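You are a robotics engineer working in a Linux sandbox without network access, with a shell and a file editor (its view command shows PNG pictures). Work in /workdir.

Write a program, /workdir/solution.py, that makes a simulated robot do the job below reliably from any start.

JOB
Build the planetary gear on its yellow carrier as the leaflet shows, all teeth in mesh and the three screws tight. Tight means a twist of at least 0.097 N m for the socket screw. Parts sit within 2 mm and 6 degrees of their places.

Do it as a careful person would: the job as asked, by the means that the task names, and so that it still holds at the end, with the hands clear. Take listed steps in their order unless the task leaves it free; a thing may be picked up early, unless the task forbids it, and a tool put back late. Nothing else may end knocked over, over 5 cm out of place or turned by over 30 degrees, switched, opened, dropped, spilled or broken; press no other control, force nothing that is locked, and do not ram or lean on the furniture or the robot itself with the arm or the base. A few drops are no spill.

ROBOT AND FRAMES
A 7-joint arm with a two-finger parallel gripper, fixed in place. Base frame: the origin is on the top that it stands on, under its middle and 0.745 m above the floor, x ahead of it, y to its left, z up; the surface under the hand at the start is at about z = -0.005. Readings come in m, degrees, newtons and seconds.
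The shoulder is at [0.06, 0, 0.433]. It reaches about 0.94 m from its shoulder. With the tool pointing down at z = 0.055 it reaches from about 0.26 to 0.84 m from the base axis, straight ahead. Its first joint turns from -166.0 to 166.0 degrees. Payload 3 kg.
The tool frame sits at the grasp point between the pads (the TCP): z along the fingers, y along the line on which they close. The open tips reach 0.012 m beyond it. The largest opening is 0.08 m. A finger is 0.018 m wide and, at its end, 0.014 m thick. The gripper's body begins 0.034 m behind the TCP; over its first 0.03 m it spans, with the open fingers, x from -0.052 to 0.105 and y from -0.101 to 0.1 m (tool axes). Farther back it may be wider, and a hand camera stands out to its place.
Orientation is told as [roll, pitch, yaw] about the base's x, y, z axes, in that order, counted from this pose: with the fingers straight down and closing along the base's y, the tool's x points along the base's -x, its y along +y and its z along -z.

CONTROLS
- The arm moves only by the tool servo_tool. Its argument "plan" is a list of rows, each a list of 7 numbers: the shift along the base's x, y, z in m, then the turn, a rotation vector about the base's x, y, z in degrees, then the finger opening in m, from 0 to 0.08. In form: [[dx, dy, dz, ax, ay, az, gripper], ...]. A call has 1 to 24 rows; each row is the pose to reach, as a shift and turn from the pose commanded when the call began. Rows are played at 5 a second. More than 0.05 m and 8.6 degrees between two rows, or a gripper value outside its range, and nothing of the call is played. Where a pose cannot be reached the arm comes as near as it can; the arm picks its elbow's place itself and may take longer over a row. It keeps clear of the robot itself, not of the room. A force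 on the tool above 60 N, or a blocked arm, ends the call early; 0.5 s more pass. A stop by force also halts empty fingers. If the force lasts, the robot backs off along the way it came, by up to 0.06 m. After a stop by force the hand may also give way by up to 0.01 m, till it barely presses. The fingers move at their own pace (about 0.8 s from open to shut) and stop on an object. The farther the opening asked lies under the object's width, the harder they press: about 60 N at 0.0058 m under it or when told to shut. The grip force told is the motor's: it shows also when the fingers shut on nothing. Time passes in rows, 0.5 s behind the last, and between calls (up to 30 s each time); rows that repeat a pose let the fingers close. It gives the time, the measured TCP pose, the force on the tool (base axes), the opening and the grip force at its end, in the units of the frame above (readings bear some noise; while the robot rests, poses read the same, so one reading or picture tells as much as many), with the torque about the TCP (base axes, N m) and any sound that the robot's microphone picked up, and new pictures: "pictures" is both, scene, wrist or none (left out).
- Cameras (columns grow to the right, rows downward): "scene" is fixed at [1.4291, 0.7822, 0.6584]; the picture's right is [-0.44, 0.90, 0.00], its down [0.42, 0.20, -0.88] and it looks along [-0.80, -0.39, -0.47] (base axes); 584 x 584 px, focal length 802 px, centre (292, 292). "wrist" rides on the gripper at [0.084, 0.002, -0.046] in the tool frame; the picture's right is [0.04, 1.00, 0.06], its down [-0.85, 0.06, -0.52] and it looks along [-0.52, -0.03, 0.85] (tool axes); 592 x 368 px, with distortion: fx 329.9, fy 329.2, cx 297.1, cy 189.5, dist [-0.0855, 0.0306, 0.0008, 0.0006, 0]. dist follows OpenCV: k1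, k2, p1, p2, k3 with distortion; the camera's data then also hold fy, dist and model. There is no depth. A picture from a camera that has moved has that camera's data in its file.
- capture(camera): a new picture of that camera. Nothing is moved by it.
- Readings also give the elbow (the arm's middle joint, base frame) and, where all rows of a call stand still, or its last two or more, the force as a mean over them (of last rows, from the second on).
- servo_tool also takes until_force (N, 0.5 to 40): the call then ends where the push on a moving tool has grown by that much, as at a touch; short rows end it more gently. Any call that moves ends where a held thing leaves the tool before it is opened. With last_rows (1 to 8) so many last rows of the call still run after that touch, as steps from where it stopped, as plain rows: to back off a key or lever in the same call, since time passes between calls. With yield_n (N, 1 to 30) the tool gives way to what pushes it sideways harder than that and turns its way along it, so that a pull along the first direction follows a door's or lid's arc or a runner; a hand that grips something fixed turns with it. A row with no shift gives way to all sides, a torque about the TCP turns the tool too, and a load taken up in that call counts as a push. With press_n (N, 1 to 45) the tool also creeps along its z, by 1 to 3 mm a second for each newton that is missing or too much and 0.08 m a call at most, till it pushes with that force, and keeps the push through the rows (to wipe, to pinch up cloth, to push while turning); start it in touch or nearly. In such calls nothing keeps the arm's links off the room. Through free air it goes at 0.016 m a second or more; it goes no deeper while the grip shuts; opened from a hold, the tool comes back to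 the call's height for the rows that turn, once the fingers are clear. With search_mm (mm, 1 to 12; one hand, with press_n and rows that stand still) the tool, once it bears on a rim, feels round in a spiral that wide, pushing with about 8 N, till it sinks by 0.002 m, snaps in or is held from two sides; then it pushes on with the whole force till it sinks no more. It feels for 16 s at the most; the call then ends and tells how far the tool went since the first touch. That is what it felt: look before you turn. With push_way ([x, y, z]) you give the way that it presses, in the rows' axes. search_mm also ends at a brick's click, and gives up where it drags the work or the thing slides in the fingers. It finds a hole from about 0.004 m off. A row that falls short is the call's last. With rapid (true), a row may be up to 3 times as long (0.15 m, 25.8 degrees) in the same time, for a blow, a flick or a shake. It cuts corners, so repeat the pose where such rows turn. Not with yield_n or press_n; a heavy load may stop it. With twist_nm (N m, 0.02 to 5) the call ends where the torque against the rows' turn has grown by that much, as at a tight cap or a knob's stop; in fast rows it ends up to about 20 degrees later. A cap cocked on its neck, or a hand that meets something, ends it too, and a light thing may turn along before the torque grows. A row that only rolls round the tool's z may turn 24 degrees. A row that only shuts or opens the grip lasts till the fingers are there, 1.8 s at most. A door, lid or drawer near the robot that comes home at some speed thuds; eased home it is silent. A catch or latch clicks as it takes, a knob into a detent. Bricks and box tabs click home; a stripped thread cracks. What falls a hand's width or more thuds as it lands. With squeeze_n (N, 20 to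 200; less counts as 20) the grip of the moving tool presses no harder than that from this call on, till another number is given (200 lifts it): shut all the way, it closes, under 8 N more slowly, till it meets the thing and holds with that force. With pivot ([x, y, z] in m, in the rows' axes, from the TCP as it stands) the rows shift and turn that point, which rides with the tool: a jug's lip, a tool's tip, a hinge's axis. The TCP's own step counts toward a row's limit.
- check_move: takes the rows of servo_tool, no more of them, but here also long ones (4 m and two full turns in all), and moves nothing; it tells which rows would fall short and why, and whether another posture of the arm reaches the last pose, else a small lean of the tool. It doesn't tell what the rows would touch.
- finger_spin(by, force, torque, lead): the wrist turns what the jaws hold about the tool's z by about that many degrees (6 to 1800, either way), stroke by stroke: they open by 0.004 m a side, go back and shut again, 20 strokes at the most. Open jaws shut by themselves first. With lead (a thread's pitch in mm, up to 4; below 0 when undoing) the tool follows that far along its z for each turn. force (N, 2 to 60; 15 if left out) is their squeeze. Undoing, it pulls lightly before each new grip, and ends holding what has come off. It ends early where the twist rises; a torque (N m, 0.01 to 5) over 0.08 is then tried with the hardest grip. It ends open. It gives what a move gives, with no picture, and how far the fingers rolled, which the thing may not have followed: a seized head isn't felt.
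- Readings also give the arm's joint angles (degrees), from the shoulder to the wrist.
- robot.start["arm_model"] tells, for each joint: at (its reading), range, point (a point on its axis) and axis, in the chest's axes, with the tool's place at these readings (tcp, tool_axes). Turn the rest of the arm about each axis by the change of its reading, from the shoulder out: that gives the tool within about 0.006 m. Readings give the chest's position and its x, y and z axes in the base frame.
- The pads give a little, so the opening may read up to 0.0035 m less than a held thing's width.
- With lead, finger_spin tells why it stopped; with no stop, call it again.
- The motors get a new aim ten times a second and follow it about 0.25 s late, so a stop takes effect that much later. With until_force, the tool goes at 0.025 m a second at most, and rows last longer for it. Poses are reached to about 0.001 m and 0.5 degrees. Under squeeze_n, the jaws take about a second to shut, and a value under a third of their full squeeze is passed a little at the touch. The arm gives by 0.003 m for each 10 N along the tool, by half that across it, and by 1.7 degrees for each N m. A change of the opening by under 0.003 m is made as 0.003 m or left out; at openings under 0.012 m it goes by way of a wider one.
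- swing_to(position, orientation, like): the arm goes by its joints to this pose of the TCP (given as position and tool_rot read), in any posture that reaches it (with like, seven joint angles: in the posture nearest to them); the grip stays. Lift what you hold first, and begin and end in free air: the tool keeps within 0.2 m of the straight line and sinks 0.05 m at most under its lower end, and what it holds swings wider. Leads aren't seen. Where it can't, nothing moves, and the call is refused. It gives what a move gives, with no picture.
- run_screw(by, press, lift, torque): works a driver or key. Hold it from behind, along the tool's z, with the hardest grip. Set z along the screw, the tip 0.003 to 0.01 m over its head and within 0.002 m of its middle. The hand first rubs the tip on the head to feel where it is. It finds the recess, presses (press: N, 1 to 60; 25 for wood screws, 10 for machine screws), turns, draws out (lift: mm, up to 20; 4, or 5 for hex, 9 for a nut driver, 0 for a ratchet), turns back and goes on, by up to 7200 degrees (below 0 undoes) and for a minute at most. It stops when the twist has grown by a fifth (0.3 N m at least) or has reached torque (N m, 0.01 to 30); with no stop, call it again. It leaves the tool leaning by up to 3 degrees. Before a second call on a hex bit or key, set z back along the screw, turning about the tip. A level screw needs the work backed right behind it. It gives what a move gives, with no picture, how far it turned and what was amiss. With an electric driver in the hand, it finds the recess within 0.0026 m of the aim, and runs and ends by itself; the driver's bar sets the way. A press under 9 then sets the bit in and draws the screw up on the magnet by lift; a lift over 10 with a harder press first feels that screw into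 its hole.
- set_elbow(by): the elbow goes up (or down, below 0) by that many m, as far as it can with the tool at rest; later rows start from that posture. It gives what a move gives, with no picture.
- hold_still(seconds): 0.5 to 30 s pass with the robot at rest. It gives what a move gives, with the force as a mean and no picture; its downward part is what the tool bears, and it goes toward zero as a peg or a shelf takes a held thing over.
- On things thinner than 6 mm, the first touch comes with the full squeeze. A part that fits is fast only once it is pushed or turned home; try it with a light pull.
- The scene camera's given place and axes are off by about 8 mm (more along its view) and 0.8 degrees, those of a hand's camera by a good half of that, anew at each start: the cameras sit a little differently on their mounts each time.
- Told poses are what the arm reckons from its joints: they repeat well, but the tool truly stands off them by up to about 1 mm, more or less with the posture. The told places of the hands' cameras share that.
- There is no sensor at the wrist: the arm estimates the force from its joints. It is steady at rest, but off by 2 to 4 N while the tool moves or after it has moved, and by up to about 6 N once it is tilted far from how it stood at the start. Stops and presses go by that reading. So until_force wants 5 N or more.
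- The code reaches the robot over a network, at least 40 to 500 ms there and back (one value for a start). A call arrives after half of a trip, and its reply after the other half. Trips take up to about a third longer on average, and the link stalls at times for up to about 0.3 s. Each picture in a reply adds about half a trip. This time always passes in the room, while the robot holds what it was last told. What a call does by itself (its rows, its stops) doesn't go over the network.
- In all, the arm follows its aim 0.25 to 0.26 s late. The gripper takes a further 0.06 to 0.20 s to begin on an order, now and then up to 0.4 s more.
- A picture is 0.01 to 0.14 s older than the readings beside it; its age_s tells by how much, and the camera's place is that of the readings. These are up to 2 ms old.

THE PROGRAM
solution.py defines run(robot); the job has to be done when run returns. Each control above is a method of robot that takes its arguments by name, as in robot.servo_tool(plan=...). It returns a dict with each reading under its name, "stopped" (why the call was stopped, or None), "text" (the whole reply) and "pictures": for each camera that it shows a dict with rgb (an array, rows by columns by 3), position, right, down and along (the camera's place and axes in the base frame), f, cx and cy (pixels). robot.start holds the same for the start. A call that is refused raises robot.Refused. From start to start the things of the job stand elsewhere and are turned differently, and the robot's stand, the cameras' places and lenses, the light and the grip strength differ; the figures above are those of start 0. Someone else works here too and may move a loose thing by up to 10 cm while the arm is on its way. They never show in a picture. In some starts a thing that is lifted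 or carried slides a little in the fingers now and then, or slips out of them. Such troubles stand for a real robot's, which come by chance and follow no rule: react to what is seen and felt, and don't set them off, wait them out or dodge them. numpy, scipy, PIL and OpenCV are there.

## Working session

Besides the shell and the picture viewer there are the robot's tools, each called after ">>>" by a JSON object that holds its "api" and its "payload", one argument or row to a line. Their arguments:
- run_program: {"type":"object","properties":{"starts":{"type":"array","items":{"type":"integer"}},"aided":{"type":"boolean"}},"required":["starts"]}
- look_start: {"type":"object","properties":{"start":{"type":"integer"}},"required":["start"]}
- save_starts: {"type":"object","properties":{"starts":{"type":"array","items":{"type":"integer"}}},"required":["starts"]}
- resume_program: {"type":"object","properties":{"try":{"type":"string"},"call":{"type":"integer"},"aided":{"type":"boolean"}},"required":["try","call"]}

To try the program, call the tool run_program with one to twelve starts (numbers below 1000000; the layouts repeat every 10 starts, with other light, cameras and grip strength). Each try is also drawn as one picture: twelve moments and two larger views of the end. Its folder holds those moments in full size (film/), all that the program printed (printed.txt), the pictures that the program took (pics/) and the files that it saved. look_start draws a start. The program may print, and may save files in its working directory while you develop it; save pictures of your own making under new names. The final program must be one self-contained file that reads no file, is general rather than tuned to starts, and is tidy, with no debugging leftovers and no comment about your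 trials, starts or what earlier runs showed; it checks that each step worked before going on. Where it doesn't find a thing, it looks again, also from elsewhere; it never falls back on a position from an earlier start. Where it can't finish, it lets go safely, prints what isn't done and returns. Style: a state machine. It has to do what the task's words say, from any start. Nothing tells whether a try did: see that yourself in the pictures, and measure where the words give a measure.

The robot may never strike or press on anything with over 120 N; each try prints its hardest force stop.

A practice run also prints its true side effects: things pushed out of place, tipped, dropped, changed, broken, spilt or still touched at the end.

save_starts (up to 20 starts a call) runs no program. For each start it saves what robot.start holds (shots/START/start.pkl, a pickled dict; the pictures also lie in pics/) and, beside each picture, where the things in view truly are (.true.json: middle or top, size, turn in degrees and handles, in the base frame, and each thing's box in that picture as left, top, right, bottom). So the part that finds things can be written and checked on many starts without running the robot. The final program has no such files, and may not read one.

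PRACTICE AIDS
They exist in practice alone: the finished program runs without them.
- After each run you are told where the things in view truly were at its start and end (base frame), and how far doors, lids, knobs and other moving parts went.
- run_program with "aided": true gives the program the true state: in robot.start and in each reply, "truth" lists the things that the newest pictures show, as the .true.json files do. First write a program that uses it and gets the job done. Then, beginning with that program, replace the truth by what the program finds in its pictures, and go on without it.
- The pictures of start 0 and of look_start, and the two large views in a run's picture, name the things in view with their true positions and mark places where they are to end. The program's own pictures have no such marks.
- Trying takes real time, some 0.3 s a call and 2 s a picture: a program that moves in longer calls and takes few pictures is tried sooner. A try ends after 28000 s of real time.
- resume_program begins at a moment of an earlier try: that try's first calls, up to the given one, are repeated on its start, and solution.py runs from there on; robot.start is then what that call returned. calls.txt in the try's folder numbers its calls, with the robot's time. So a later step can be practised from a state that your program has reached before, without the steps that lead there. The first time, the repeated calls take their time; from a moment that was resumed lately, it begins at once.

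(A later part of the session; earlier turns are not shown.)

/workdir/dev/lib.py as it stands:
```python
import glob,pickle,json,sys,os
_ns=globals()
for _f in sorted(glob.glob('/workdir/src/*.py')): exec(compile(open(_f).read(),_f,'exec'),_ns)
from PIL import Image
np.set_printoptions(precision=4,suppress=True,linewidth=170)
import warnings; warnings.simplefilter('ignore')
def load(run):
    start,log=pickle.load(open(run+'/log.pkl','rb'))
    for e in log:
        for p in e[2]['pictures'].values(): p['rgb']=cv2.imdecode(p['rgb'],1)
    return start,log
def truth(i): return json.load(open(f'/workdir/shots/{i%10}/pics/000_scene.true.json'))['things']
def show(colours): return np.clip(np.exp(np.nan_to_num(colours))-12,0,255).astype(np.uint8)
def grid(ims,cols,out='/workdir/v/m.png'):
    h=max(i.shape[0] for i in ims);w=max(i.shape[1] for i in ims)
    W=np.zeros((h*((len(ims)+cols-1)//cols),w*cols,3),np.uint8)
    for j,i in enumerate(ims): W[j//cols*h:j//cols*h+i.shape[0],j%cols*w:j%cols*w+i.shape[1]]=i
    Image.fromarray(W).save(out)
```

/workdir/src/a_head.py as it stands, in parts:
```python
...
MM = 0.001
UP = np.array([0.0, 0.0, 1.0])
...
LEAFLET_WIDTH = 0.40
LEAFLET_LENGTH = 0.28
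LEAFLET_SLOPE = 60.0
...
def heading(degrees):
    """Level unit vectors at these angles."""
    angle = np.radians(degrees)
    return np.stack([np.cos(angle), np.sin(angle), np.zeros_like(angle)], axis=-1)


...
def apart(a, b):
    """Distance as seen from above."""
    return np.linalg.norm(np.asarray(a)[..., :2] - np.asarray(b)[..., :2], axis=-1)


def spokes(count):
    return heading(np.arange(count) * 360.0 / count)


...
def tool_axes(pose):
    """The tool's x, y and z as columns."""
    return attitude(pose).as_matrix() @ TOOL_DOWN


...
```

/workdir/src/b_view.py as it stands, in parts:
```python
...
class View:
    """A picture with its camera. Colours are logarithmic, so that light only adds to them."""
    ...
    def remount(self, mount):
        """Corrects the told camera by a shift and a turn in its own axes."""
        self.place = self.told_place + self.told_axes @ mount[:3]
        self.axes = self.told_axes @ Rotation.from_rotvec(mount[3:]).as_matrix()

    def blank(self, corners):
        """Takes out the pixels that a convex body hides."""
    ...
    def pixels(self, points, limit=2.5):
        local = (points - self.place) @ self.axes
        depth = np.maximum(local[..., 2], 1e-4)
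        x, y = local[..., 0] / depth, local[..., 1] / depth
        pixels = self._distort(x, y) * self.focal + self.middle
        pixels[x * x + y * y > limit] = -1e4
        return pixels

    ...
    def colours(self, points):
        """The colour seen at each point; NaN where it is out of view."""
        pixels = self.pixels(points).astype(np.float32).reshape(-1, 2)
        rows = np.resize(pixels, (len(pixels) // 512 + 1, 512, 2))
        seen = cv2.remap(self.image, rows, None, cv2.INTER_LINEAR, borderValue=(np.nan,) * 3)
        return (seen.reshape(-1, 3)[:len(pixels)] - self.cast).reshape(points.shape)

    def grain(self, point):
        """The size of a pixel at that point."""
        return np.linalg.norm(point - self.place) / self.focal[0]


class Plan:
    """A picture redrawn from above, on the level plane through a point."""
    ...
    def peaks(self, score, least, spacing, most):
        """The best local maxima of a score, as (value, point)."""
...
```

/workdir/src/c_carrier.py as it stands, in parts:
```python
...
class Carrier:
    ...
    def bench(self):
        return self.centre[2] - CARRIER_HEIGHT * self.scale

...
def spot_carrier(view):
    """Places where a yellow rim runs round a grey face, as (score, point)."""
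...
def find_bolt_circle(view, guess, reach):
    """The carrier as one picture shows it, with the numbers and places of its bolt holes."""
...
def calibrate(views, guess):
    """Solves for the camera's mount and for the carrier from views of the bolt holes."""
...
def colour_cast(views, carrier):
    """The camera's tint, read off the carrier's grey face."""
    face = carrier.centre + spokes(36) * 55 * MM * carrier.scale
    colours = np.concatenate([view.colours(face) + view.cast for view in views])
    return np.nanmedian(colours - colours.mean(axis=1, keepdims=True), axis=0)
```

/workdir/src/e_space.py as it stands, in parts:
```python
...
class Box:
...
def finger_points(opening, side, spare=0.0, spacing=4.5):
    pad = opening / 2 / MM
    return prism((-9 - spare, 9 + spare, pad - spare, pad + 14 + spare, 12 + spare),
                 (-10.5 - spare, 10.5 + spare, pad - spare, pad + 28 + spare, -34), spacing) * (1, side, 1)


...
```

View /workdir/v/m1.png

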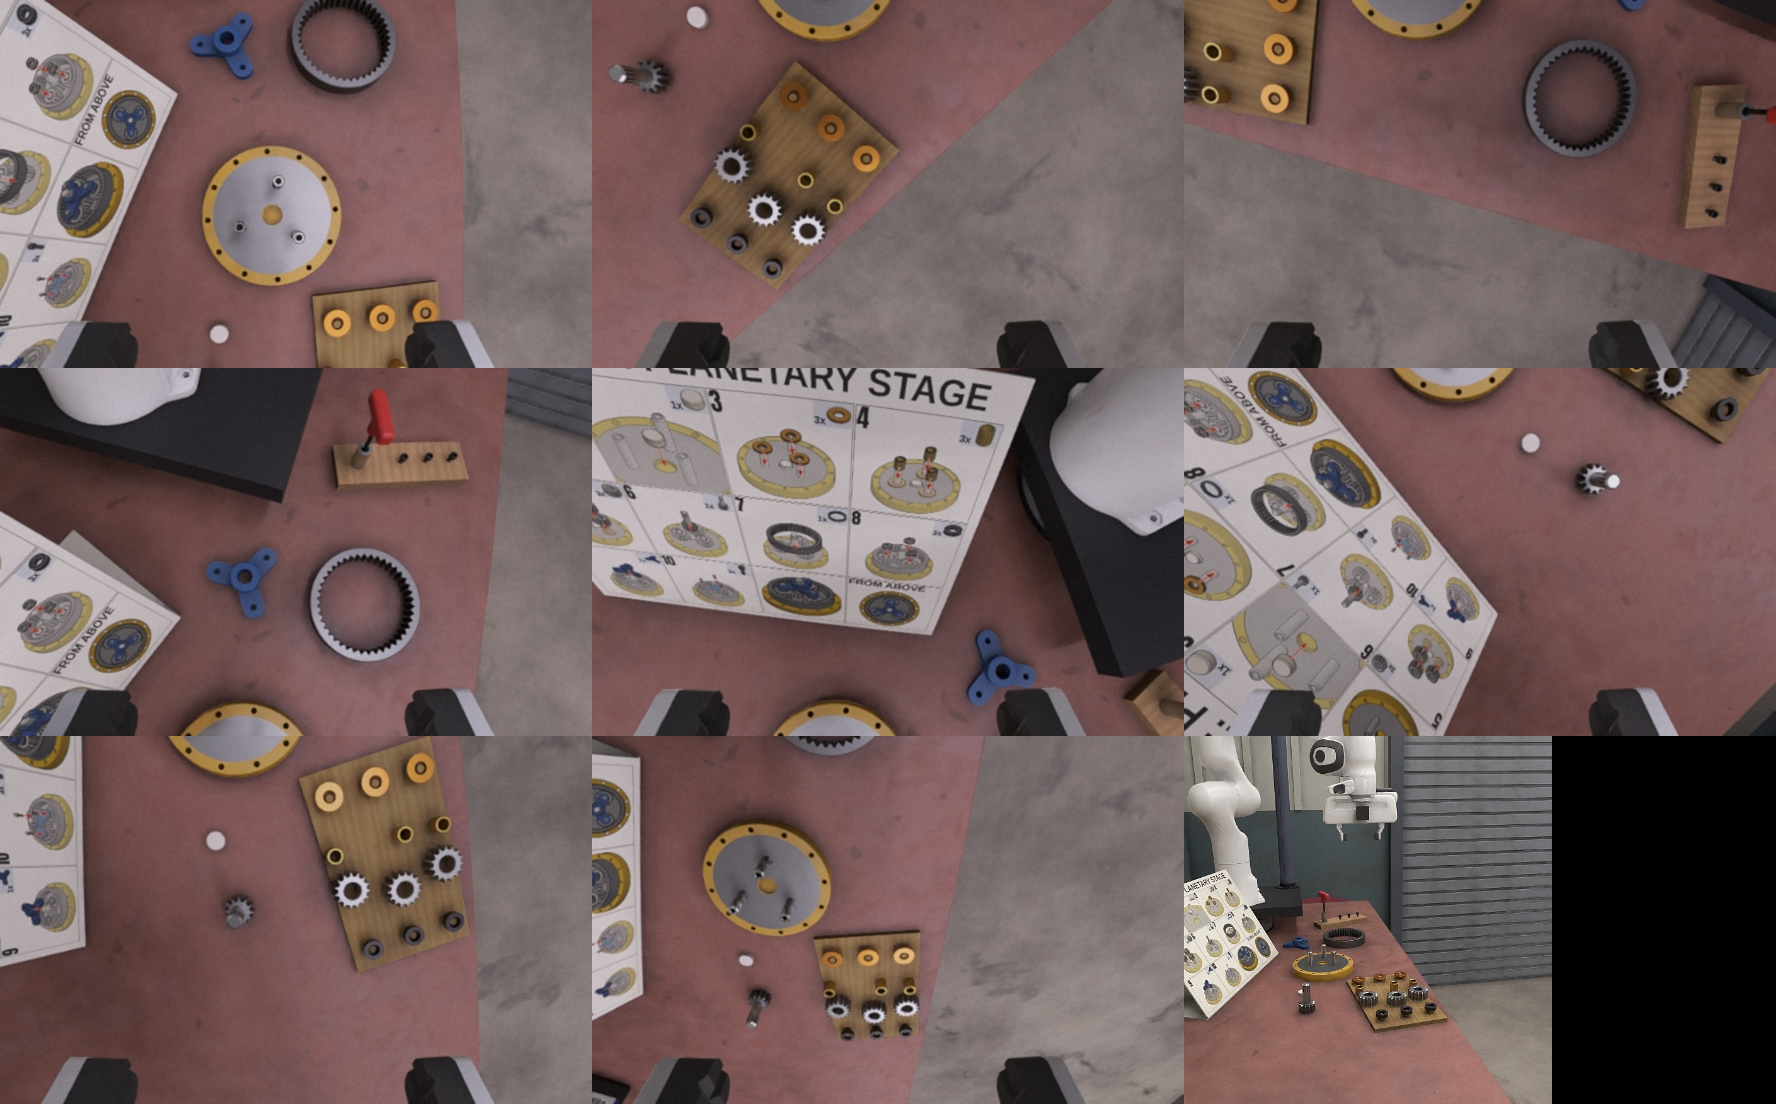

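View /workdir/v/m.png

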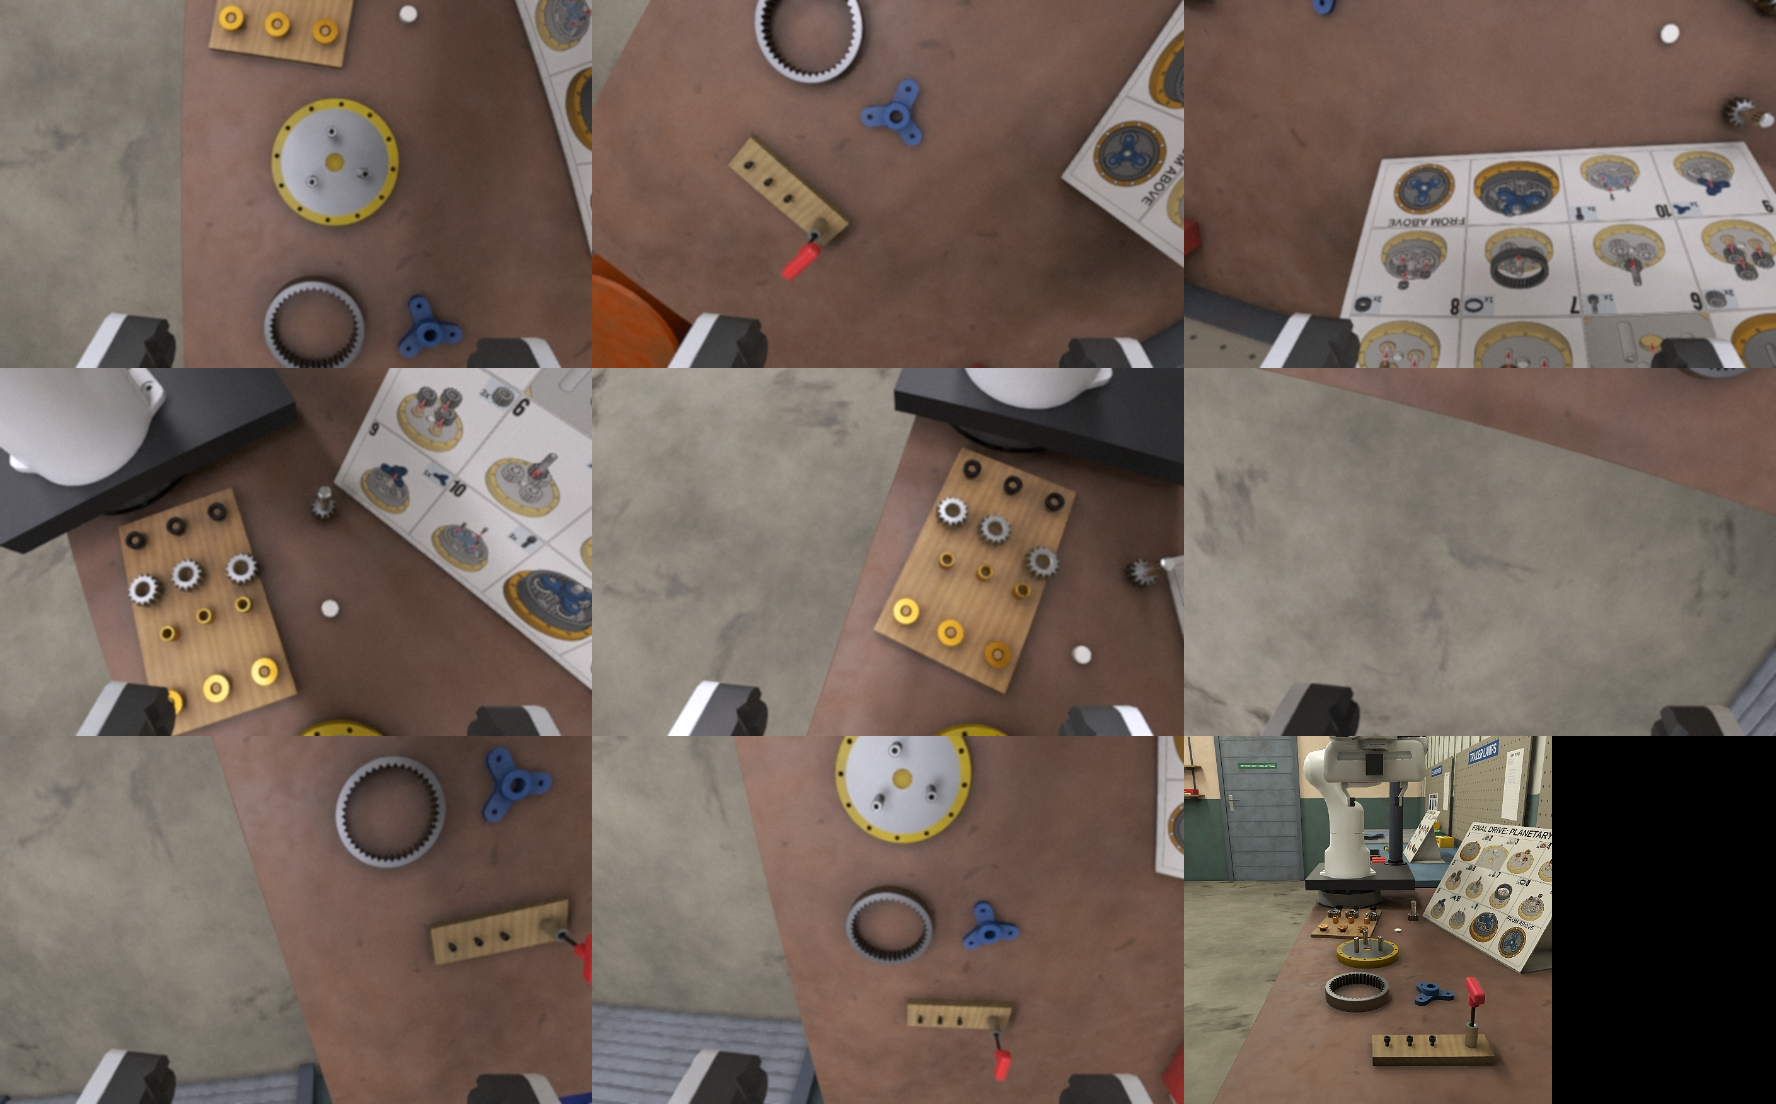

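```bash
cd /workdir && cat > dev/cache.py <<'EOF'
from lib import *
out={}
for k in range(1,11):
    start,log=load(f'/workdir/runs/006_start{k}')
    c=sorted([s for p in start["pictures"].values() for s in spot_carrier(View(p))], key=lambda s: -s[0])[0][1]
    caps=[e for e in log if e[0]=='capture']
    sv=[View(e[2]['pictures']['wrist']) for e in caps if e[4]['k']=='survey']
    cv=[View(e[2]['pictures']['wrist']) for e in caps if e[4]['k']=='cal']
    guess=find_bolt_circle(sv[0],Carrier(c),0.1)[0]
    mount,car=calibrate(cv,guess)
    cast=colour_cast(cv,car)
    print(k,car,cast)
    out[k]=(mount,(car.centre,car.turn,car.scale),cast)
pickle.dump(out,open('/workdir/dev/cache.pkl','wb'))
EOF
python3 dev/cache.py
cat >> dev/lib.py <<'EOF'
def survey_of(k,tags=('survey',)):
    mount,car,cast=pickle.load(open('/workdir/dev/cache.pkl','rb'))[k]
    start,log=load(f'/workdir/runs/006_start{k}')
    views=[]
    for e in log:
        if e[0]=='capture' and e[4]['k'] in tags:
            v=View(e[2]['pictures']['wrist']); v.remount(mount); v.cast=cast.astype(np.float32)
            pose=np.array([*last['position'],*last['tool_rot'][::-1]])
            for side in (1,-1): v.blank(finger_points(last['opening'],side,2)@tool_axes(pose).T+pose[:3])
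            views.append(v)
        if 'position' in e[2]: last=e[2]
    return views,Carrier(*car),start
EOF
cat > dev/s2.py <<'EOF'
from lib import *
names=['thrust button','thrust washer','needle bearing','planet gear','sun gear','spacer collar']
ims={n:[] for n in names}
rng=np.random.default_rng(0)
for k in range(1,11):
    views,car,start=survey_of(k)
    for n in names:
        c=[]
        for t in truth(k):
            if t['name']!=n: continue
            top=np.array([*t['centre'][:2],t['foot_top_z'][1] if n!='sun gear' else t['foot_top_z'][0]+0.02*car.scale])
            for v in views:
                p=Plan(v,top,0.028,0.0007)
                if np.isfinite(p.colours[15:-15,15:-15]).all(): c.append(show(p.colours))
        for i in rng.permutation(len(c))[:4]: ims[n].append(c[i])
al=[]
for n in names: al+= (ims[n]+[np.zeros((81,81,3),np.uint8)]*40)[:40]
grid(al,20)
EOF
python3 dev/s2.py
```

```text
1 Carrier(centre=array([ 0.2575, -0.4351,  0.0164]), turn=np.float64(42.391215032928635), scale=np.float64(1.026547578897541)) [-0.0282  0.0183  0.0107]
2 Carrier(centre=array([0.3066, 0.4308, 0.0113]), turn=np.float64(89.66511795365608), scale=np.float64(1.0394828642017602)) [ 0.016  -0.0341  0.019 ]
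3 Carrier(centre=array([0.5208, 0.0731, 0.0148]), turn=np.float64(70.5251315417486), scale=np.float64(0.9327522106616543)) [-0.0122 -0.0117  0.0245]
4 Carrier(centre=array([0.4582, 0.3184, 0.0153]), turn=np.float64(-1.5369065619286502), scale=np.float64(0.9362511146860176)) [ 0.0168  0.0248 -0.0419]
5 Carrier(centre=array([ 0.5704, -0.0797,  0.0138]), turn=np.float64(16.514450760509572), scale=np.float64(0.9493757176134935)) [ 0.0121 -0.0043 -0.0067]
6 Carrier(centre=array([0.5372, 0.1232, 0.0127]), turn=np.float64(103.28486851227254), scale=np.float64(0.938118198108546)) [-0.0035  0.0179 -0.0125]
7 Carrier(centre=array([0.3258, 0.2755, 0.0133]), turn=np.float64(47.703198231857215), scale=np.float64(1.0218560357802688)) [ 0.0937 -0.0147 -0.0776]
8 Carrier(centre=array([0.4742, 0.0997, 0.0113]), turn=np.float64(20.60370774455133), scale=np.float64(0.9576066175422597)) [ 0.0621 -0.0186 -0.0439]
9 Carrier(centre=array([0.4238, 0.3902, 0.0169]), turn=np.float64(87.59616965837789), scale=np.float64(0.9343939557191463)) [ 0.0234 -0.0341  0.0116]
10 Carrier(centre=array([0.4363, 0.256 , 0.0161]), turn=np.float64(50.54930737283958), scale=np.float64(1.0508398174163334)) [ 0.0014 -0.0307  0.03  ]
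```

View /workdir/v/m.png

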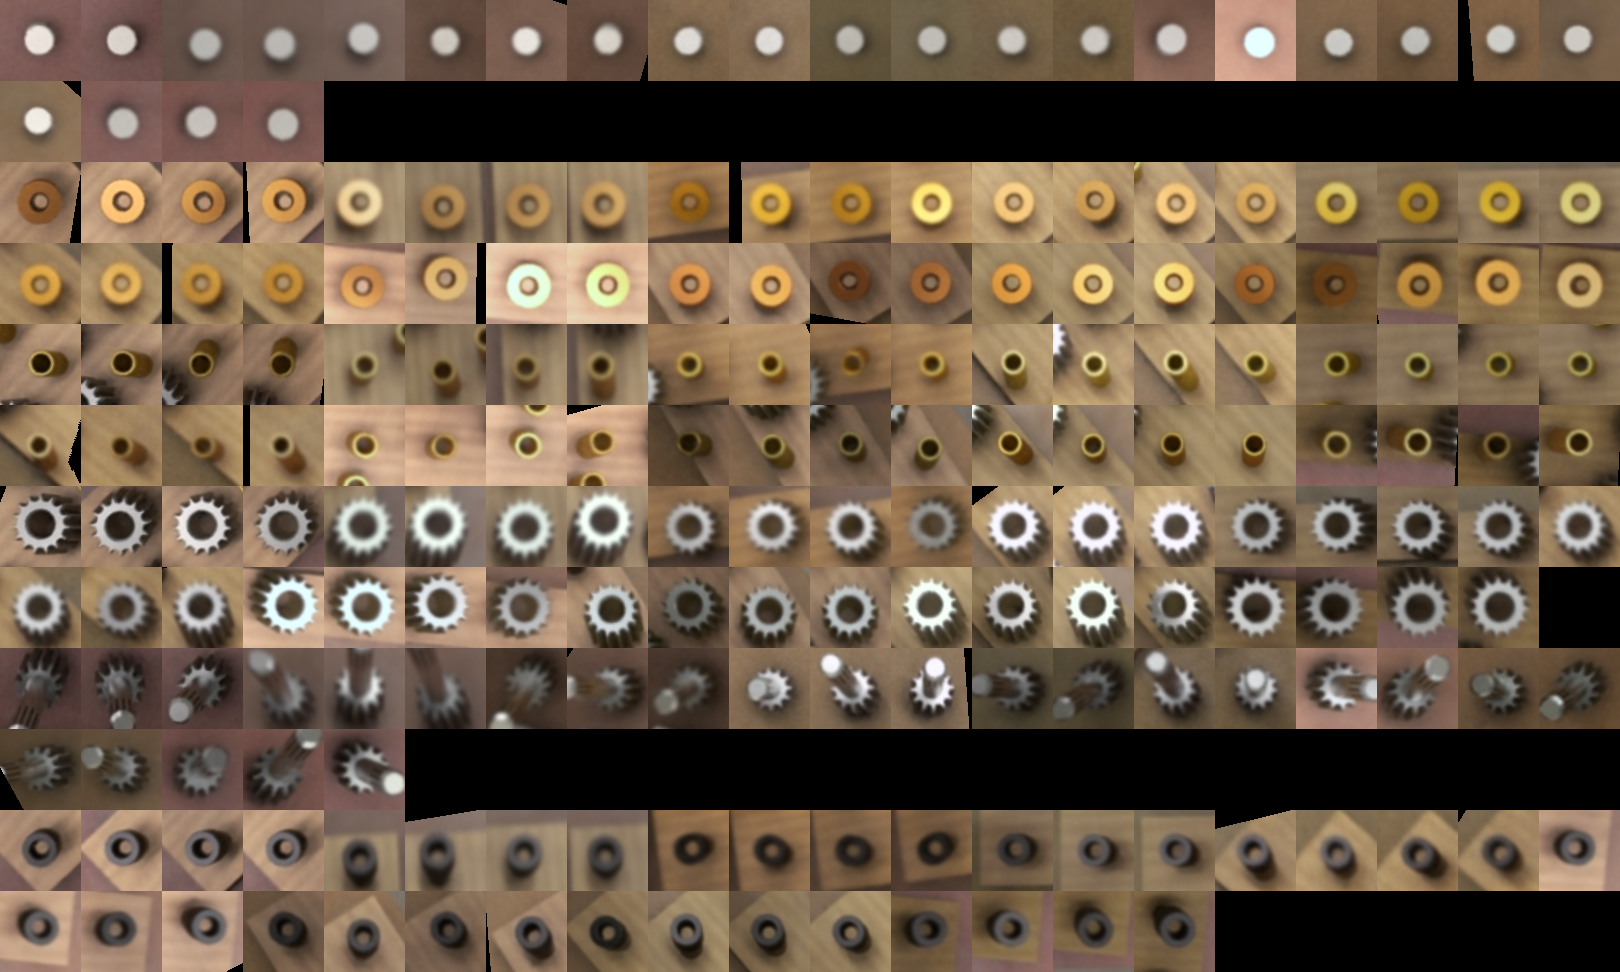

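```bash
cd /workdir && cat > src/d_parts.py <<'EOF'


# ---------------------------------------------------------------------------- the loose parts

@dataclass(frozen=True)
class Kind:
    """A kind of part; lengths are nominal, in mm."""
    name: str
    count: int
    radius: float
    height: float
    face: tuple  # inner and outer radius of its flat top
    foot: float  # how high above the bench it is laid out
    warmth: tuple  # the range of red over blue on its top
    shade: int = 0  # 1 if it is lighter than what is round it, -1 if darker
    teeth: int = 0
    pitch_radius: float = 0.0
    tooth_height: float = 0.0


BUTTON = Kind("thrust button", 1, 10, 8, (0, 9.6), 0, (-0.3, 0.25), shade=1)
WASHER = Kind("thrust washer", 3, 15, 4, (6.9, 14.7), 18, (0.2, 3))
BEARING = Kind("needle bearing", 3, 9, 20, (6.8, 8.3), 9, (0.35, 3))
PLANET = Kind("planet gear", 3, 21, 20, (10.5, 15.5), 9, (-0.3, 0.25), 0, 15, 18, 20)
SUN = Kind("sun gear", 1, 17.5, 62.5, (0, 6.05), 0, (-0.3, 0.25), 0, 12, 14.3, 20)
RING = Kind("ring gear", 1, 62.7, 24, (56, 62.1), 0, (-0.35, 0.25), 0, 42, 53.5, 24)
COLLAR = Kind("spacer collar", 3, 12, 8, (7, 11.3), 18, (-0.3, 0.35), shade=-1)
KEEPER = Kind("keeper plate", 1, 46, 22, (9, 15.6), 0, (-3, -0.35), 0, 3, 24, 8.6)
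SCREW = Kind("socket screw", 3, 5, 6, (0, 4.6), 24, (-0.3, 0.45), shade=-1)
ORDER = (BUTTON, WASHER, BEARING, PLANET, SUN, RING, COLLAR, KEEPER, SCREW)


def likeness(view, kind, scale, tops):
    """How much each place looks like the top of such a part, from 0 to 1; NaN where it is not seen."""
    inner, outer = np.array(kind.face) * MM * scale
    blur = max(1.5 * view.grain(tops.mean(axis=0)), 0.8 * MM)
    inset = min(blur, (outer - inner) / 2)
    outside = max(outer, kind.radius * MM * scale if kind is PLANET else 0) + 1.5 * blur
    radii = np.array([inner + inset, outer - inset, outside] + [inner - blur] * bool(inner))
    colours = view.colours((tops + spokes(12)[:, None] * radii[:, None, None, None]).astype(np.float32))
    tone = colours[:2].mean(axis=(0, 1))
    off = np.linalg.norm(colours - tone, axis=-1)
    if kind.shade:
        off[2] *= kind.shade * (tone - colours[2])[..., :2].sum(axis=-1) > 0
    rough = off[:2].mean(axis=(0, 1))
    edges = np.clip((off[2:] - rough) / (0.2 + rough), 0, 1).mean(axis=1).min(axis=0)
    warmth = tone[:, 0] - tone[:, 2]
    return edges * np.clip(1 + np.minimum(warmth - kind.warmth[0], kind.warmth[1] - warmth) / 0.2, 0, 1)


def search(views, kind, scale, centre, reach):
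    """Likely tops of such parts on the level of a point, as (score, point), the best first."""
    total, weight = 0.0, 0.0
    for view in views:
        plan = Plan(view, centre, reach, 1.25 * MM)
        size = int(2 * kind.face[1] * MM * scale / plan.step) + 5
        seen = np.isfinite(plan.colours[..., 0])
        colours = np.where(seen[..., None], plan.colours, 0).astype(np.float32)
        spread = cv2.morphologyEx(colours, cv2.MORPH_GRADIENT, np.ones((size, size))).max(axis=2)
        seen = cv2.distanceTransform(seen.astype(np.uint8), cv2.DIST_L2, 3) > size / 2 + 2
        busy = seen & (spread > 0.4)
        score = np.zeros(seen.shape, np.float32)
        if busy.any():
            score[busy] = np.nan_to_num(likeness(view, kind, scale, plan.points[busy]))
        sight = view.place - plan.points
        worth = seen * sight[..., 2] ** 2 * 0.16 / (sight ** 2).sum(axis=-1) ** 2
        total, weight = total + worth * cv2.dilate(score, np.ones((3, 3))), weight + worth
    return plan.peaks(cv2.GaussianBlur(total / (weight + 0.2), (0, 0), 0.7), 0.25, kind.radius * MM, 12)
EOF
cat > dev/s3.py <<'EOF'
from lib import *
import time
for k in map(int,sys.argv[1:]):
    views,car,start=survey_of(k)
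    t0=time.time()
    for kind in ORDER:
        c=np.array([*car.centre[:2],car.bench+(kind.foot+kind.height*car.scale)*MM])
        res=search(views,kind,car.scale,c,0.5)
        T=truth(k); s=''
        for sc,p in res[:kind.count+4]:
            d=[apart(t['centre'],p) for t in T]; j=int(np.argmin(d))
            if T[j]['name']==kind.name and d[j]<(0.004 if kind is not KEEPER else 0.015): lab='OK'
            elif d[j]<T[j]['size'][0]/2+0.005: lab=T[j]['name'].split()[0][:3]+T[j]['name'].split()[1][:1]
            elif apart(p,car.centre)<0.08: lab='car'
            else: lab='(%.2f,%.2f)'%tuple(p[:2])
            s+=' %s:%.2f'%(lab,sc)
        print(k,kind.name[:9],s)
    print(round(time.time()-t0))
EOF
python3 dev/s3.py 2 & python3 dev/s3.py 7 > v/o.txt; wait; cat v/o.txt
```

```text
2 thrust bu  OK:0.91 ring:0.60 sung:0.55 ring:0.54 ring:0.54
2 thrust wa  OK:0.84 OK:0.74 OK:0.59 spac:0.48 spac:0.44 spac:0.40 neeb:0.32
2 needle be  OK:0.48 neeb:0.42 OK:0.41 (0.30,0.18):0.39 thrw:0.37 (0.39,0.19):0.34 thrw:0.32
2 planet ge  OK:0.81 plag:0.79 OK:0.75 (0.01,0.34):0.40 (-0.04,0.70):0.38 car:0.37 (-0.04,0.68):0.36
2 sun gear  OK:0.80 (0.07,0.43):0.79 (0.08,0.33):0.73 plag:0.72 plag:0.72
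2 ring gear  ring:0.52 (0.39,0.69):0.28 car:0.27 (0.07,0.62):0.25
2 spacer co  plag:0.55 plag:0.55 OK:0.52 OK:0.50 plag:0.49 spac:0.45 spac:0.34
2 keeper pl  OK:0.67
2 socket sc  (0.43,0.75):0.86 (0.36,0.76):0.84 (0.39,0.75):0.82 car:0.75 car:0.74 keep:0.74 car:0.74
23
7 thrust bu  OK:0.89 plag:0.56 (0.66,0.16):0.56 (0.28,0.06):0.56 (0.38,0.05):0.55
7 thrust wa  OK:0.69 OK:0.57 OK:0.49 spac:0.40 spac:0.38 spac:0.31 (0.23,0.32):0.27
7 needle be  OK:0.45 OK:0.44 OK:0.38 (0.25,-0.22):0.33 (0.58,0.37):0.30 plag:0.28 (-0.02,0.25):0.26
7 planet ge  OK:0.80 OK:0.79 OK:0.72 spac:0.55 spac:0.41 spac:0.39 (0.30,0.04):0.35
7 sun gear  keep:0.86 OK:0.74 (0.40,0.01):0.74 ring:0.72 (0.28,0.04):0.71
7 ring gear  (0.27,-0.05):0.28 ring:0.25 (0.21,0.20):0.25
7 spacer co  OK:0.57 OK:0.56 OK:0.51 plag:0.46 (0.62,-0.01):0.37 car:0.36 plag:0.35
7 keeper pl  OK:0.79
7 socket sc  keep:0.82 (0.00,0.34):0.77 (0.01,0.31):0.77 car:0.76 (-0.00,0.38):0.74 (0.24,-0.10):0.71 sung:0.69
20
```

```bash
cd /workdir && cat > src/e_tleaf.py <<'EOF'


def find_leaflet(views, carrier):
    """The leaflet's stand: a light sheet that leans back from an edge on the bench."""
    along, up = np.linspace(-0.45, 0.45, 9), np.linspace(0.08, 0.6, 4)
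    edge = np.array([(u, 0) for u in along] + [(u, v) for u in (-0.5, 0.5) for v in up])
    inward = np.array([(0, 1)] * len(along) + [(-u, 0) for u in (-1, 1) for _ in up])

    def axes_of(guesses):
        back = heading(guesses[:, 2] + 90)
        slope = np.radians(guesses[:, 3:4])
        return np.stack([heading(guesses[:, 2]), back * np.cos(slope) + UP * np.sin(slope)], axis=1)

    def fitness(guesses, margin):
        feet = np.insert(guesses[:, :2], 2, carrier.bench, axis=1)[:, None]
        rim = edge * (LEAFLET_WIDTH, LEAFLET_LENGTH) * guesses[:, 4, None, None]
        inside, outside = (feet + (rim + inward * side) @ axes_of(guesses) for side in (margin, -margin))
        total, count = 0, 0.2
        for view in views:
            sheet, beside = view.colours(inside), view.colours(outside)
            light = np.clip((sheet - beside)[..., 2] / 0.5, -1, 1) * (np.ptp(sheet, axis=-1) < 0.3)
            total, count = total + np.nan_to_num(light), count + np.isfinite(light)
        return (total / count).mean(axis=1)

    ticks = np.arange(-0.5, 0.5, 0.025)
    guesses = np.array([(*(carrier.centre[:2] + (x, y)), np.degrees(np.arctan2(y, x)) - 90 + turn, LEAFLET_SLOPE, 1)
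                        for x in ticks for y in ticks for turn in range(-60, 61, 6) if 0.1 < np.hypot(x, y) < 0.5])
    steps = np.array(np.meshgrid(*[(0, -1, 1)] * 5)).reshape(5, -1).T * (0.5, 0.5, 200, 300, 2.5)
    for margin in np.array([20, 16, 12, 9, 7, 5, 4, 3]) * MM:
        score = fitness(guesses, margin)
        best = guesses[np.argsort(-score)[:6]]
        guesses = (best[:, None] + steps * margin).reshape(-1, 5)
    print(best[0], score.max())
    if score.max() < 0.4:
        return None
    across, upward = axes_of(best)[0]
    axes = np.column_stack([across, upward, np.cross(upward, across)])
    half = np.array([LEAFLET_WIDTH, LEAFLET_LENGTH, 0.14]) * best[0, 4] / 2
    return Box(np.append(best[0, :2], carrier.bench) + axes @ (half * (0, 1, 1)), half + 3 * MM, axes)
EOF
cat > dev/s4.py <<'EOF'
from lib import *
import time,itertools
ims=[]
for k in range(1,11):
    views,car,start=survey_of(k,('survey','cal'))
    t0=time.time()
    b=find_leaflet(views,car); print(k,round(time.time()-t0,1))
    cs=np.array([b.centre+b.axes@(b.half*s) for s in [(-1,-1,-1),(1,-1,-1),(1,1,-1),(-1,1,-1),(-1,-1,-1)]])
    line=np.linspace(cs[:-1],cs[1:],80).reshape(-1,3)
    vs=sorted(views,key=lambda v:-np.isfinite(v.colours(line[line[:,2]>0.1])[:,0]).sum())[:1]+[View(start['pictures']['scene'])]
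    for v in vs:
        im=show(v.image).copy()
        for p in v.pixels(line): cv2.circle(im,(int(p[0]),int(p[1])),1,(0,255,0),-1)
        ims.append(cv2.resize(im,None,fx=240/im.shape[0],fy=240/im.shape[0],interpolation=cv2.INTER_AREA))
grid([np.hstack(ims[i:i+2]) for i in range(0,20,2)],3)
EOF
python3 dev/s4.py
```

```text
[  0.4945  -0.3646 -47.5651  60.3      0.9125] 0.7436919571012969
1 2.8
[ 0.0986  0.5188 96.6349 59.1     1.0025] 0.7523764572465241
2 2.7
[ 0.4513  0.3266 19.8992 62.1     0.9125] 0.7924650342528017
3 2.6
[ 0.3622  0.4414 46.8598 60.3     0.9775] 0.91631046289813
4 2.6
[ 0.4574  0.1088 14.9449 59.7     1.02  ] 0.9056776875779605
5 2.7
[ 0.4362  0.3187 43.7449 62.1     1.0925] 0.9139419404109208
6 2.7
[   0.4518    0.0445 -185.1454   60.3       1.0825] 0.7209137349550063
7 2.8
[ 0.3627  0.3397 54.2546 61.5     1.04  ] 0.8843837675535657
8 2.7
[ 0.2113  0.4982 37.4349 60.      1.05  ] 0.8229981593359201
9 2.8
[   0.4773    0.0645 -201.0546   60.6       1.0025] 0.8973106538441379
10 2.7
```

View /workdir/v/m.png

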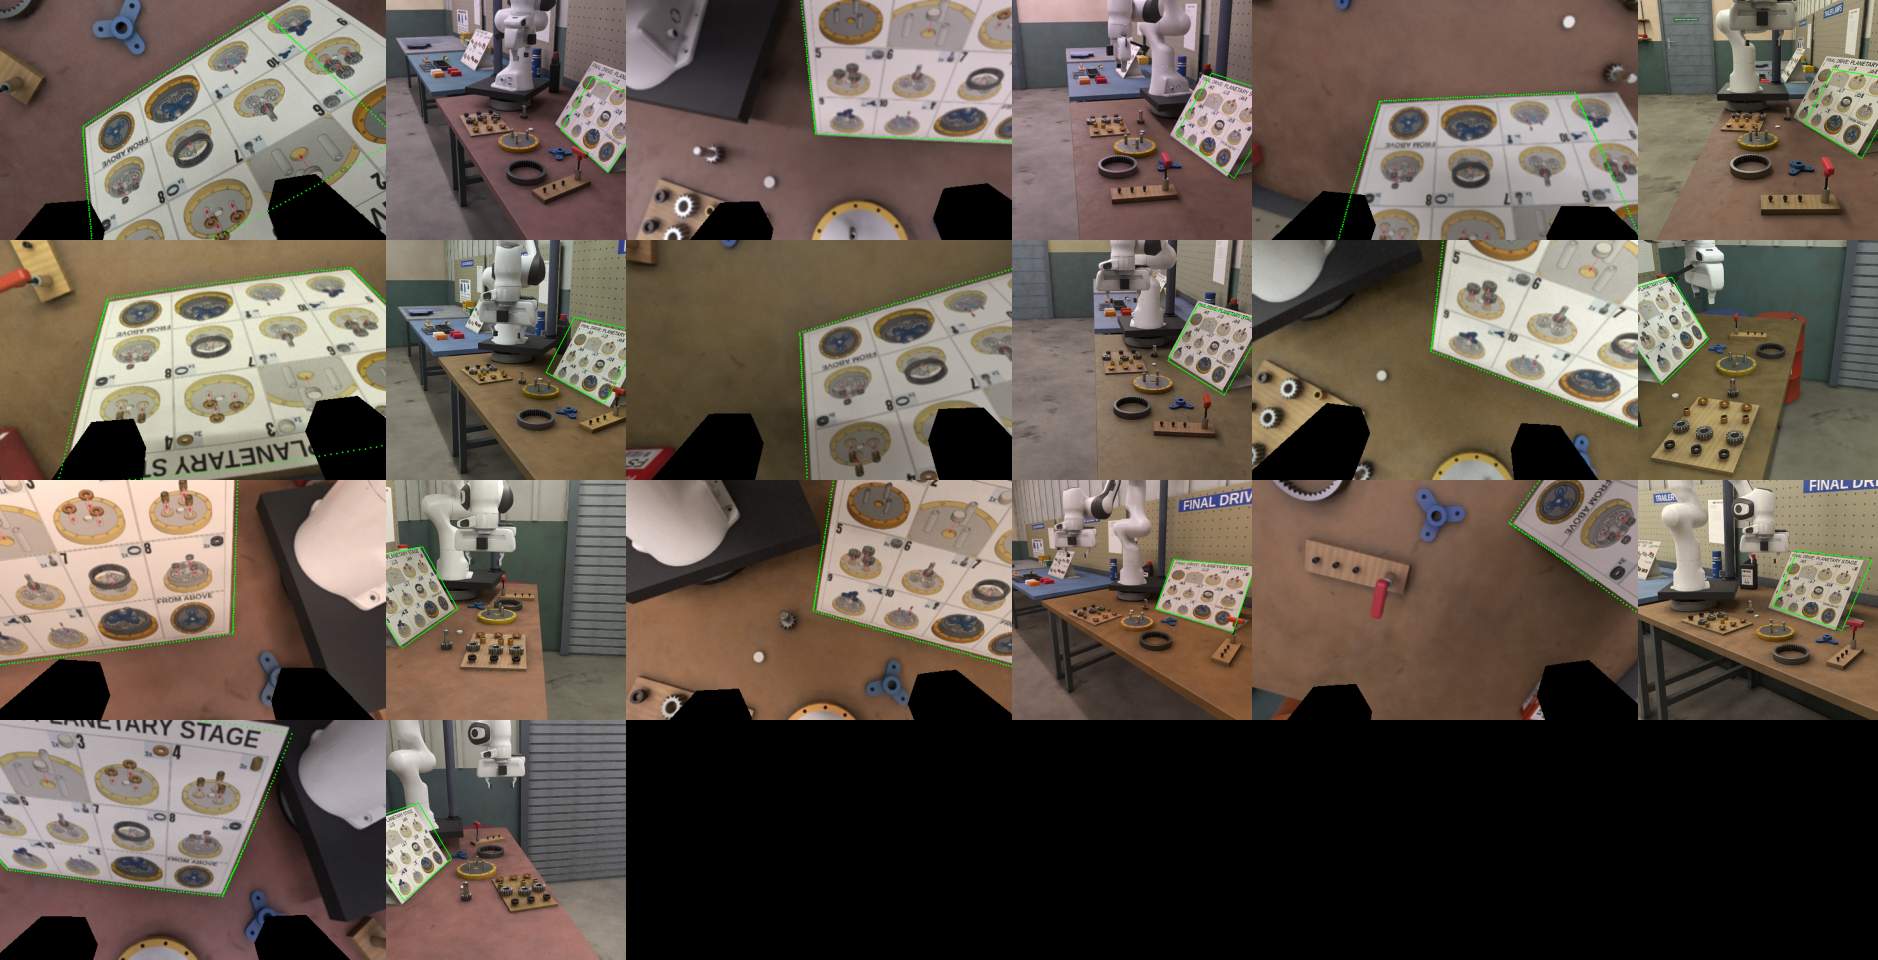

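```bash
cd /workdir && python3 - <<'EOF'
s=open('src/e_tleaf.py').read()
s=s.replace('''    guesses = np.array([(*(carrier.centre[:2] + (x, y)), np.degrees(np.arctan2(y, x)) - 90 + turn, LEAFLET_SLOPE, 1)
                        for x in ticks for y in ticks for turn in range(-60, 61, 6) if 0.1 < np.hypot(x, y) < 0.5])''',
'''    guesses = np.array([(*(carrier.centre[:2] + (x, y)), np.degrees(np.arctan2(y, x)) + turn, LEAFLET_SLOPE, size)
                        for x in ticks for y in ticks if 0.1 < np.hypot(x, y) < 0.5
                        for turn in range(-150, -29, 6) for size in (0.9, 1.0, 1.1)])''')
open('src/e_tleaf.py','w').write(s)
EOF
cat > dev/s4.py <<'EOF'
from lib import *
import time
o={}
for k in range(1,11):
    views,car,start=survey_of(k)
    t0=time.time()
    b=find_leaflet(views,car); o[k]=(b.centre,b.half,b.axes)
print(time.time()-t0)
pickle.dump(o,open('dev/leaf.pkl','wb'))
EOF
python3 dev/s4.py
cat > dev/s5.py <<'EOF'
from lib import *
# radial profiles: percentiles over views of (median over angles) relative to the face
rs=np.array([0,2,3.5,5,6,7,7.6,8.5,10,11.5,13,14.5,16,18,21,24,28])
for kind,ref in ((WASHER,11),(BEARING,7.6),(COLLAR,9),(SUN,11)):
    P=[]
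    for k in range(1,11):
        views,car,start=survey_of(k)
        for t in truth(k):
            if t['name']!=kind.name: continue
            top=np.array([*t['centre'][:2],t['foot_top_z'][1] if kind is not SUN else t['foot_top_z'][0]+0.02*car.scale])
            for v in views:
                if kind is not SUN:
                    g=top+np.array([(x,y,0) for x in np.arange(-4,4.1,.5) for y in np.arange(-4,4.1,.5)])*MM
                    l=likeness(v,kind,car.scale,g)
                    if not np.isfinite(l).all(): continue
                    c=g[l.argmax()]
                else: c=top
                col=v.colours(c+spokes(16)[:,None]*rs[:,None]*MM*car.scale)
                f=v.colours(c+spokes(16)*ref*MM*car.scale)[:,None]
                if np.isfinite(col).all(): P.append(np.median(np.stack([(col-f)[...,0],(col-f)[...,2],col[...,0]-col[...,2]]),axis=1))
    P=np.array(P); print(kind.name,len(P)); print('r    ',' '.join('%5.1f'%r for r in rs))
    for j,n in enumerate('RBW'):
        for q in (10,90): print(n,q,'',' '.join('%5.2f'%x for x in np.percentile(P[:,j],q,axis=0)))
EOF
python3 dev/s5.py
```

```text
[  0.495   -0.3646 -47.5651  60.6      0.9125] 0.8034629447787416
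[ 0.0986  0.5218 98.244  58.8     1.0175] 0.6831362657580997
[ 0.4558  0.3276 20.6992 61.5     0.9075] 0.8061765355556284
[ 0.3642  0.4419 46.8598 60.9     0.98  ] 0.910140113472969
[ 0.4554  0.1083 14.1449 59.7     1.0175] 0.9100672454666417
[ 0.4352  0.3167 43.5651 60.      1.1   ] 0.9166507512095747
[   0.4143    0.0485 -185.5651   62.4       0.89  ] 0.6447216517785015
[ 0.3647  0.3417 54.4546 58.2     1.05  ] 0.8933544450356271
[ 0.2403  0.5187 37.8623 61.8     0.8675] 0.8144268189370251
[   0.4778    0.0645 -201.0699   60.6       1.    ] 0.8883933762056638
3.1426374912261963
thrust washer 71
r       0.0   2.0   3.5   5.0   6.0   7.0   7.6   8.5  10.0  11.5  13.0  14.5  16.0  18.0  21.0  24.0  28.0
R 10  -0.40 -0.42 -0.55 -0.62 -0.53 -0.24 -0.13 -0.05 -0.00 -0.00 -0.04 -0.19 -0.41 -0.51 -0.46 -0.44 -0.42
R 90  -0.00 -0.01 -0.18 -0.35 -0.30 -0.17 -0.07 -0.01  0.00  0.00 -0.01 -0.10 -0.15 -0.15 -0.12 -0.06 -0.05
B 10  -0.24 -0.32 -0.54 -0.68 -0.58 -0.27 -0.13 -0.04 -0.01 -0.00 -0.03 -0.19 -0.35 -0.39 -0.32 -0.31 -0.32
B 90   0.67  0.62  0.48 -0.04 -0.14 -0.06  0.01  0.03  0.01  0.01  0.07  0.20  0.34  0.46  0.52  0.57  0.57
W 10   0.35  0.36  0.40  0.56  0.56  0.49  0.46  0.46  0.43  0.44  0.43  0.46  0.45  0.38  0.35  0.35  0.36
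W 90   0.55  0.57  0.66  0.96  1.12  1.08  1.11  1.16  1.19  1.21  1.12  0.95  0.76  0.60  0.56  0.55  0.56
needle bearing 67
r       0.0   2.0   3.5   5.0   6.0   7.0   7.6   8.5  10.0  11.5  13.0  14.5  16.0  18.0  21.0  24.0  28.0
R 10  -1.21 -1.21 -1.20 -0.98 -0.57 -0.10  0.00 -0.11 -0.32 -0.33 -0.33 -0.31 -0.29 -0.27 -0.25 -0.26 -0.24
R 90  -0.76 -0.76 -0.66 -0.42 -0.18 -0.03  0.00  0.01 -0.00  0.02  0.03  0.04  0.05  0.07  0.11  0.11  0.12
B 10  -2.00 -1.98 -2.03 -1.67 -0.93 -0.15  0.00 -0.15 -0.32 -0.26 -0.24 -0.25 -0.21 -0.20 -0.18 -0.19 -0.18
B 90  -0.71 -0.75 -0.94 -0.57 -0.23 -0.04  0.00  0.05  0.12  0.20  0.25  0.26  0.29  0.33  0.34  0.36  0.38
W 10   0.47  0.57  0.75  0.71  0.55  0.43  0.41  0.42  0.43  0.38  0.36  0.35  0.35  0.35  0.35  0.35  0.35
W 90   1.40  1.44  1.43  1.27  1.00  0.79  0.75  0.72  0.64  0.56  0.53  0.52  0.52  0.51  0.51  0.52  0.52
spacer collar 51
r       0.0   2.0   3.5   5.0   6.0   7.0   7.6   8.5  10.0  11.5  13.0  14.5  16.0  18.0  21.0  24.0  28.0
R 10  -0.31 -0.36 -0.61 -0.72 -0.58 -0.29 -0.15 -0.04  0.02  0.08  0.27  0.34  0.35  0.36  0.39  0.37  0.34
R 90   0.98  0.91  0.72  0.42  0.19  0.01 -0.03 -0.01  0.09  0.31  0.63  0.85  0.98  1.02  1.03  1.06  1.01
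B 10  -0.52 -0.63 -0.92 -0.99 -0.72 -0.30 -0.15 -0.02 -0.03 -0.09 -0.03 -0.02 -0.06 -0.06 -0.03 -0.04 -0.00
B 90   0.64  0.60  0.49  0.20  0.04 -0.04 -0.03 -0.01  0.05  0.16  0.36  0.59  0.65  0.65  0.68  0.70  0.72
W 10   0.29  0.29  0.26  0.18  0.09  0.04  0.02  0.01  0.03  0.15  0.26  0.31  0.32  0.32  0.33  0.32  0.32
W 90   0.46  0.44  0.43  0.37  0.31  0.18  0.16  0.16  0.25  0.39  0.45  0.48  0.51  0.53  0.53  0.52  0.52
sun gear 23
r       0.0   2.0   3.5   5.0   6.0   7.0   7.6   8.5  10.0  11.5  13.0  14.5  16.0  18.0  21.0  24.0  28.0
R 10  -0.50 -0.51 -0.44 -0.40 -0.38 -0.20 -0.13 -0.06 -0.01 -0.04 -0.20 -0.42 -0.54 -0.52 -0.45 -0.39 -0.31
R 90   0.11  0.08  0.10  0.11  0.11  0.12  0.10  0.09  0.05  0.01  0.01 -0.05 -0.03  0.08  0.15  0.19  0.21
B 10  -0.68 -0.66 -0.56 -0.52 -0.44 -0.27 -0.15 -0.06 -0.01 -0.05 -0.24 -0.54 -0.74 -0.83 -0.82 -0.76 -0.68
B 90   0.11  0.10  0.08  0.14  0.13  0.12  0.12  0.12  0.07  0.01 -0.01 -0.13 -0.14 -0.15 -0.14 -0.09 -0.00
W 10   0.09  0.09  0.08  0.05  0.04  0.01  0.00  0.00 -0.00  0.00  0.04  0.11  0.19  0.25  0.26  0.27  0.28
W 90   0.27  0.28  0.27  0.23  0.20  0.16  0.14  0.12  0.10  0.11  0.20  0.24  0.30  0.37  0.39  0.41  0.40
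```

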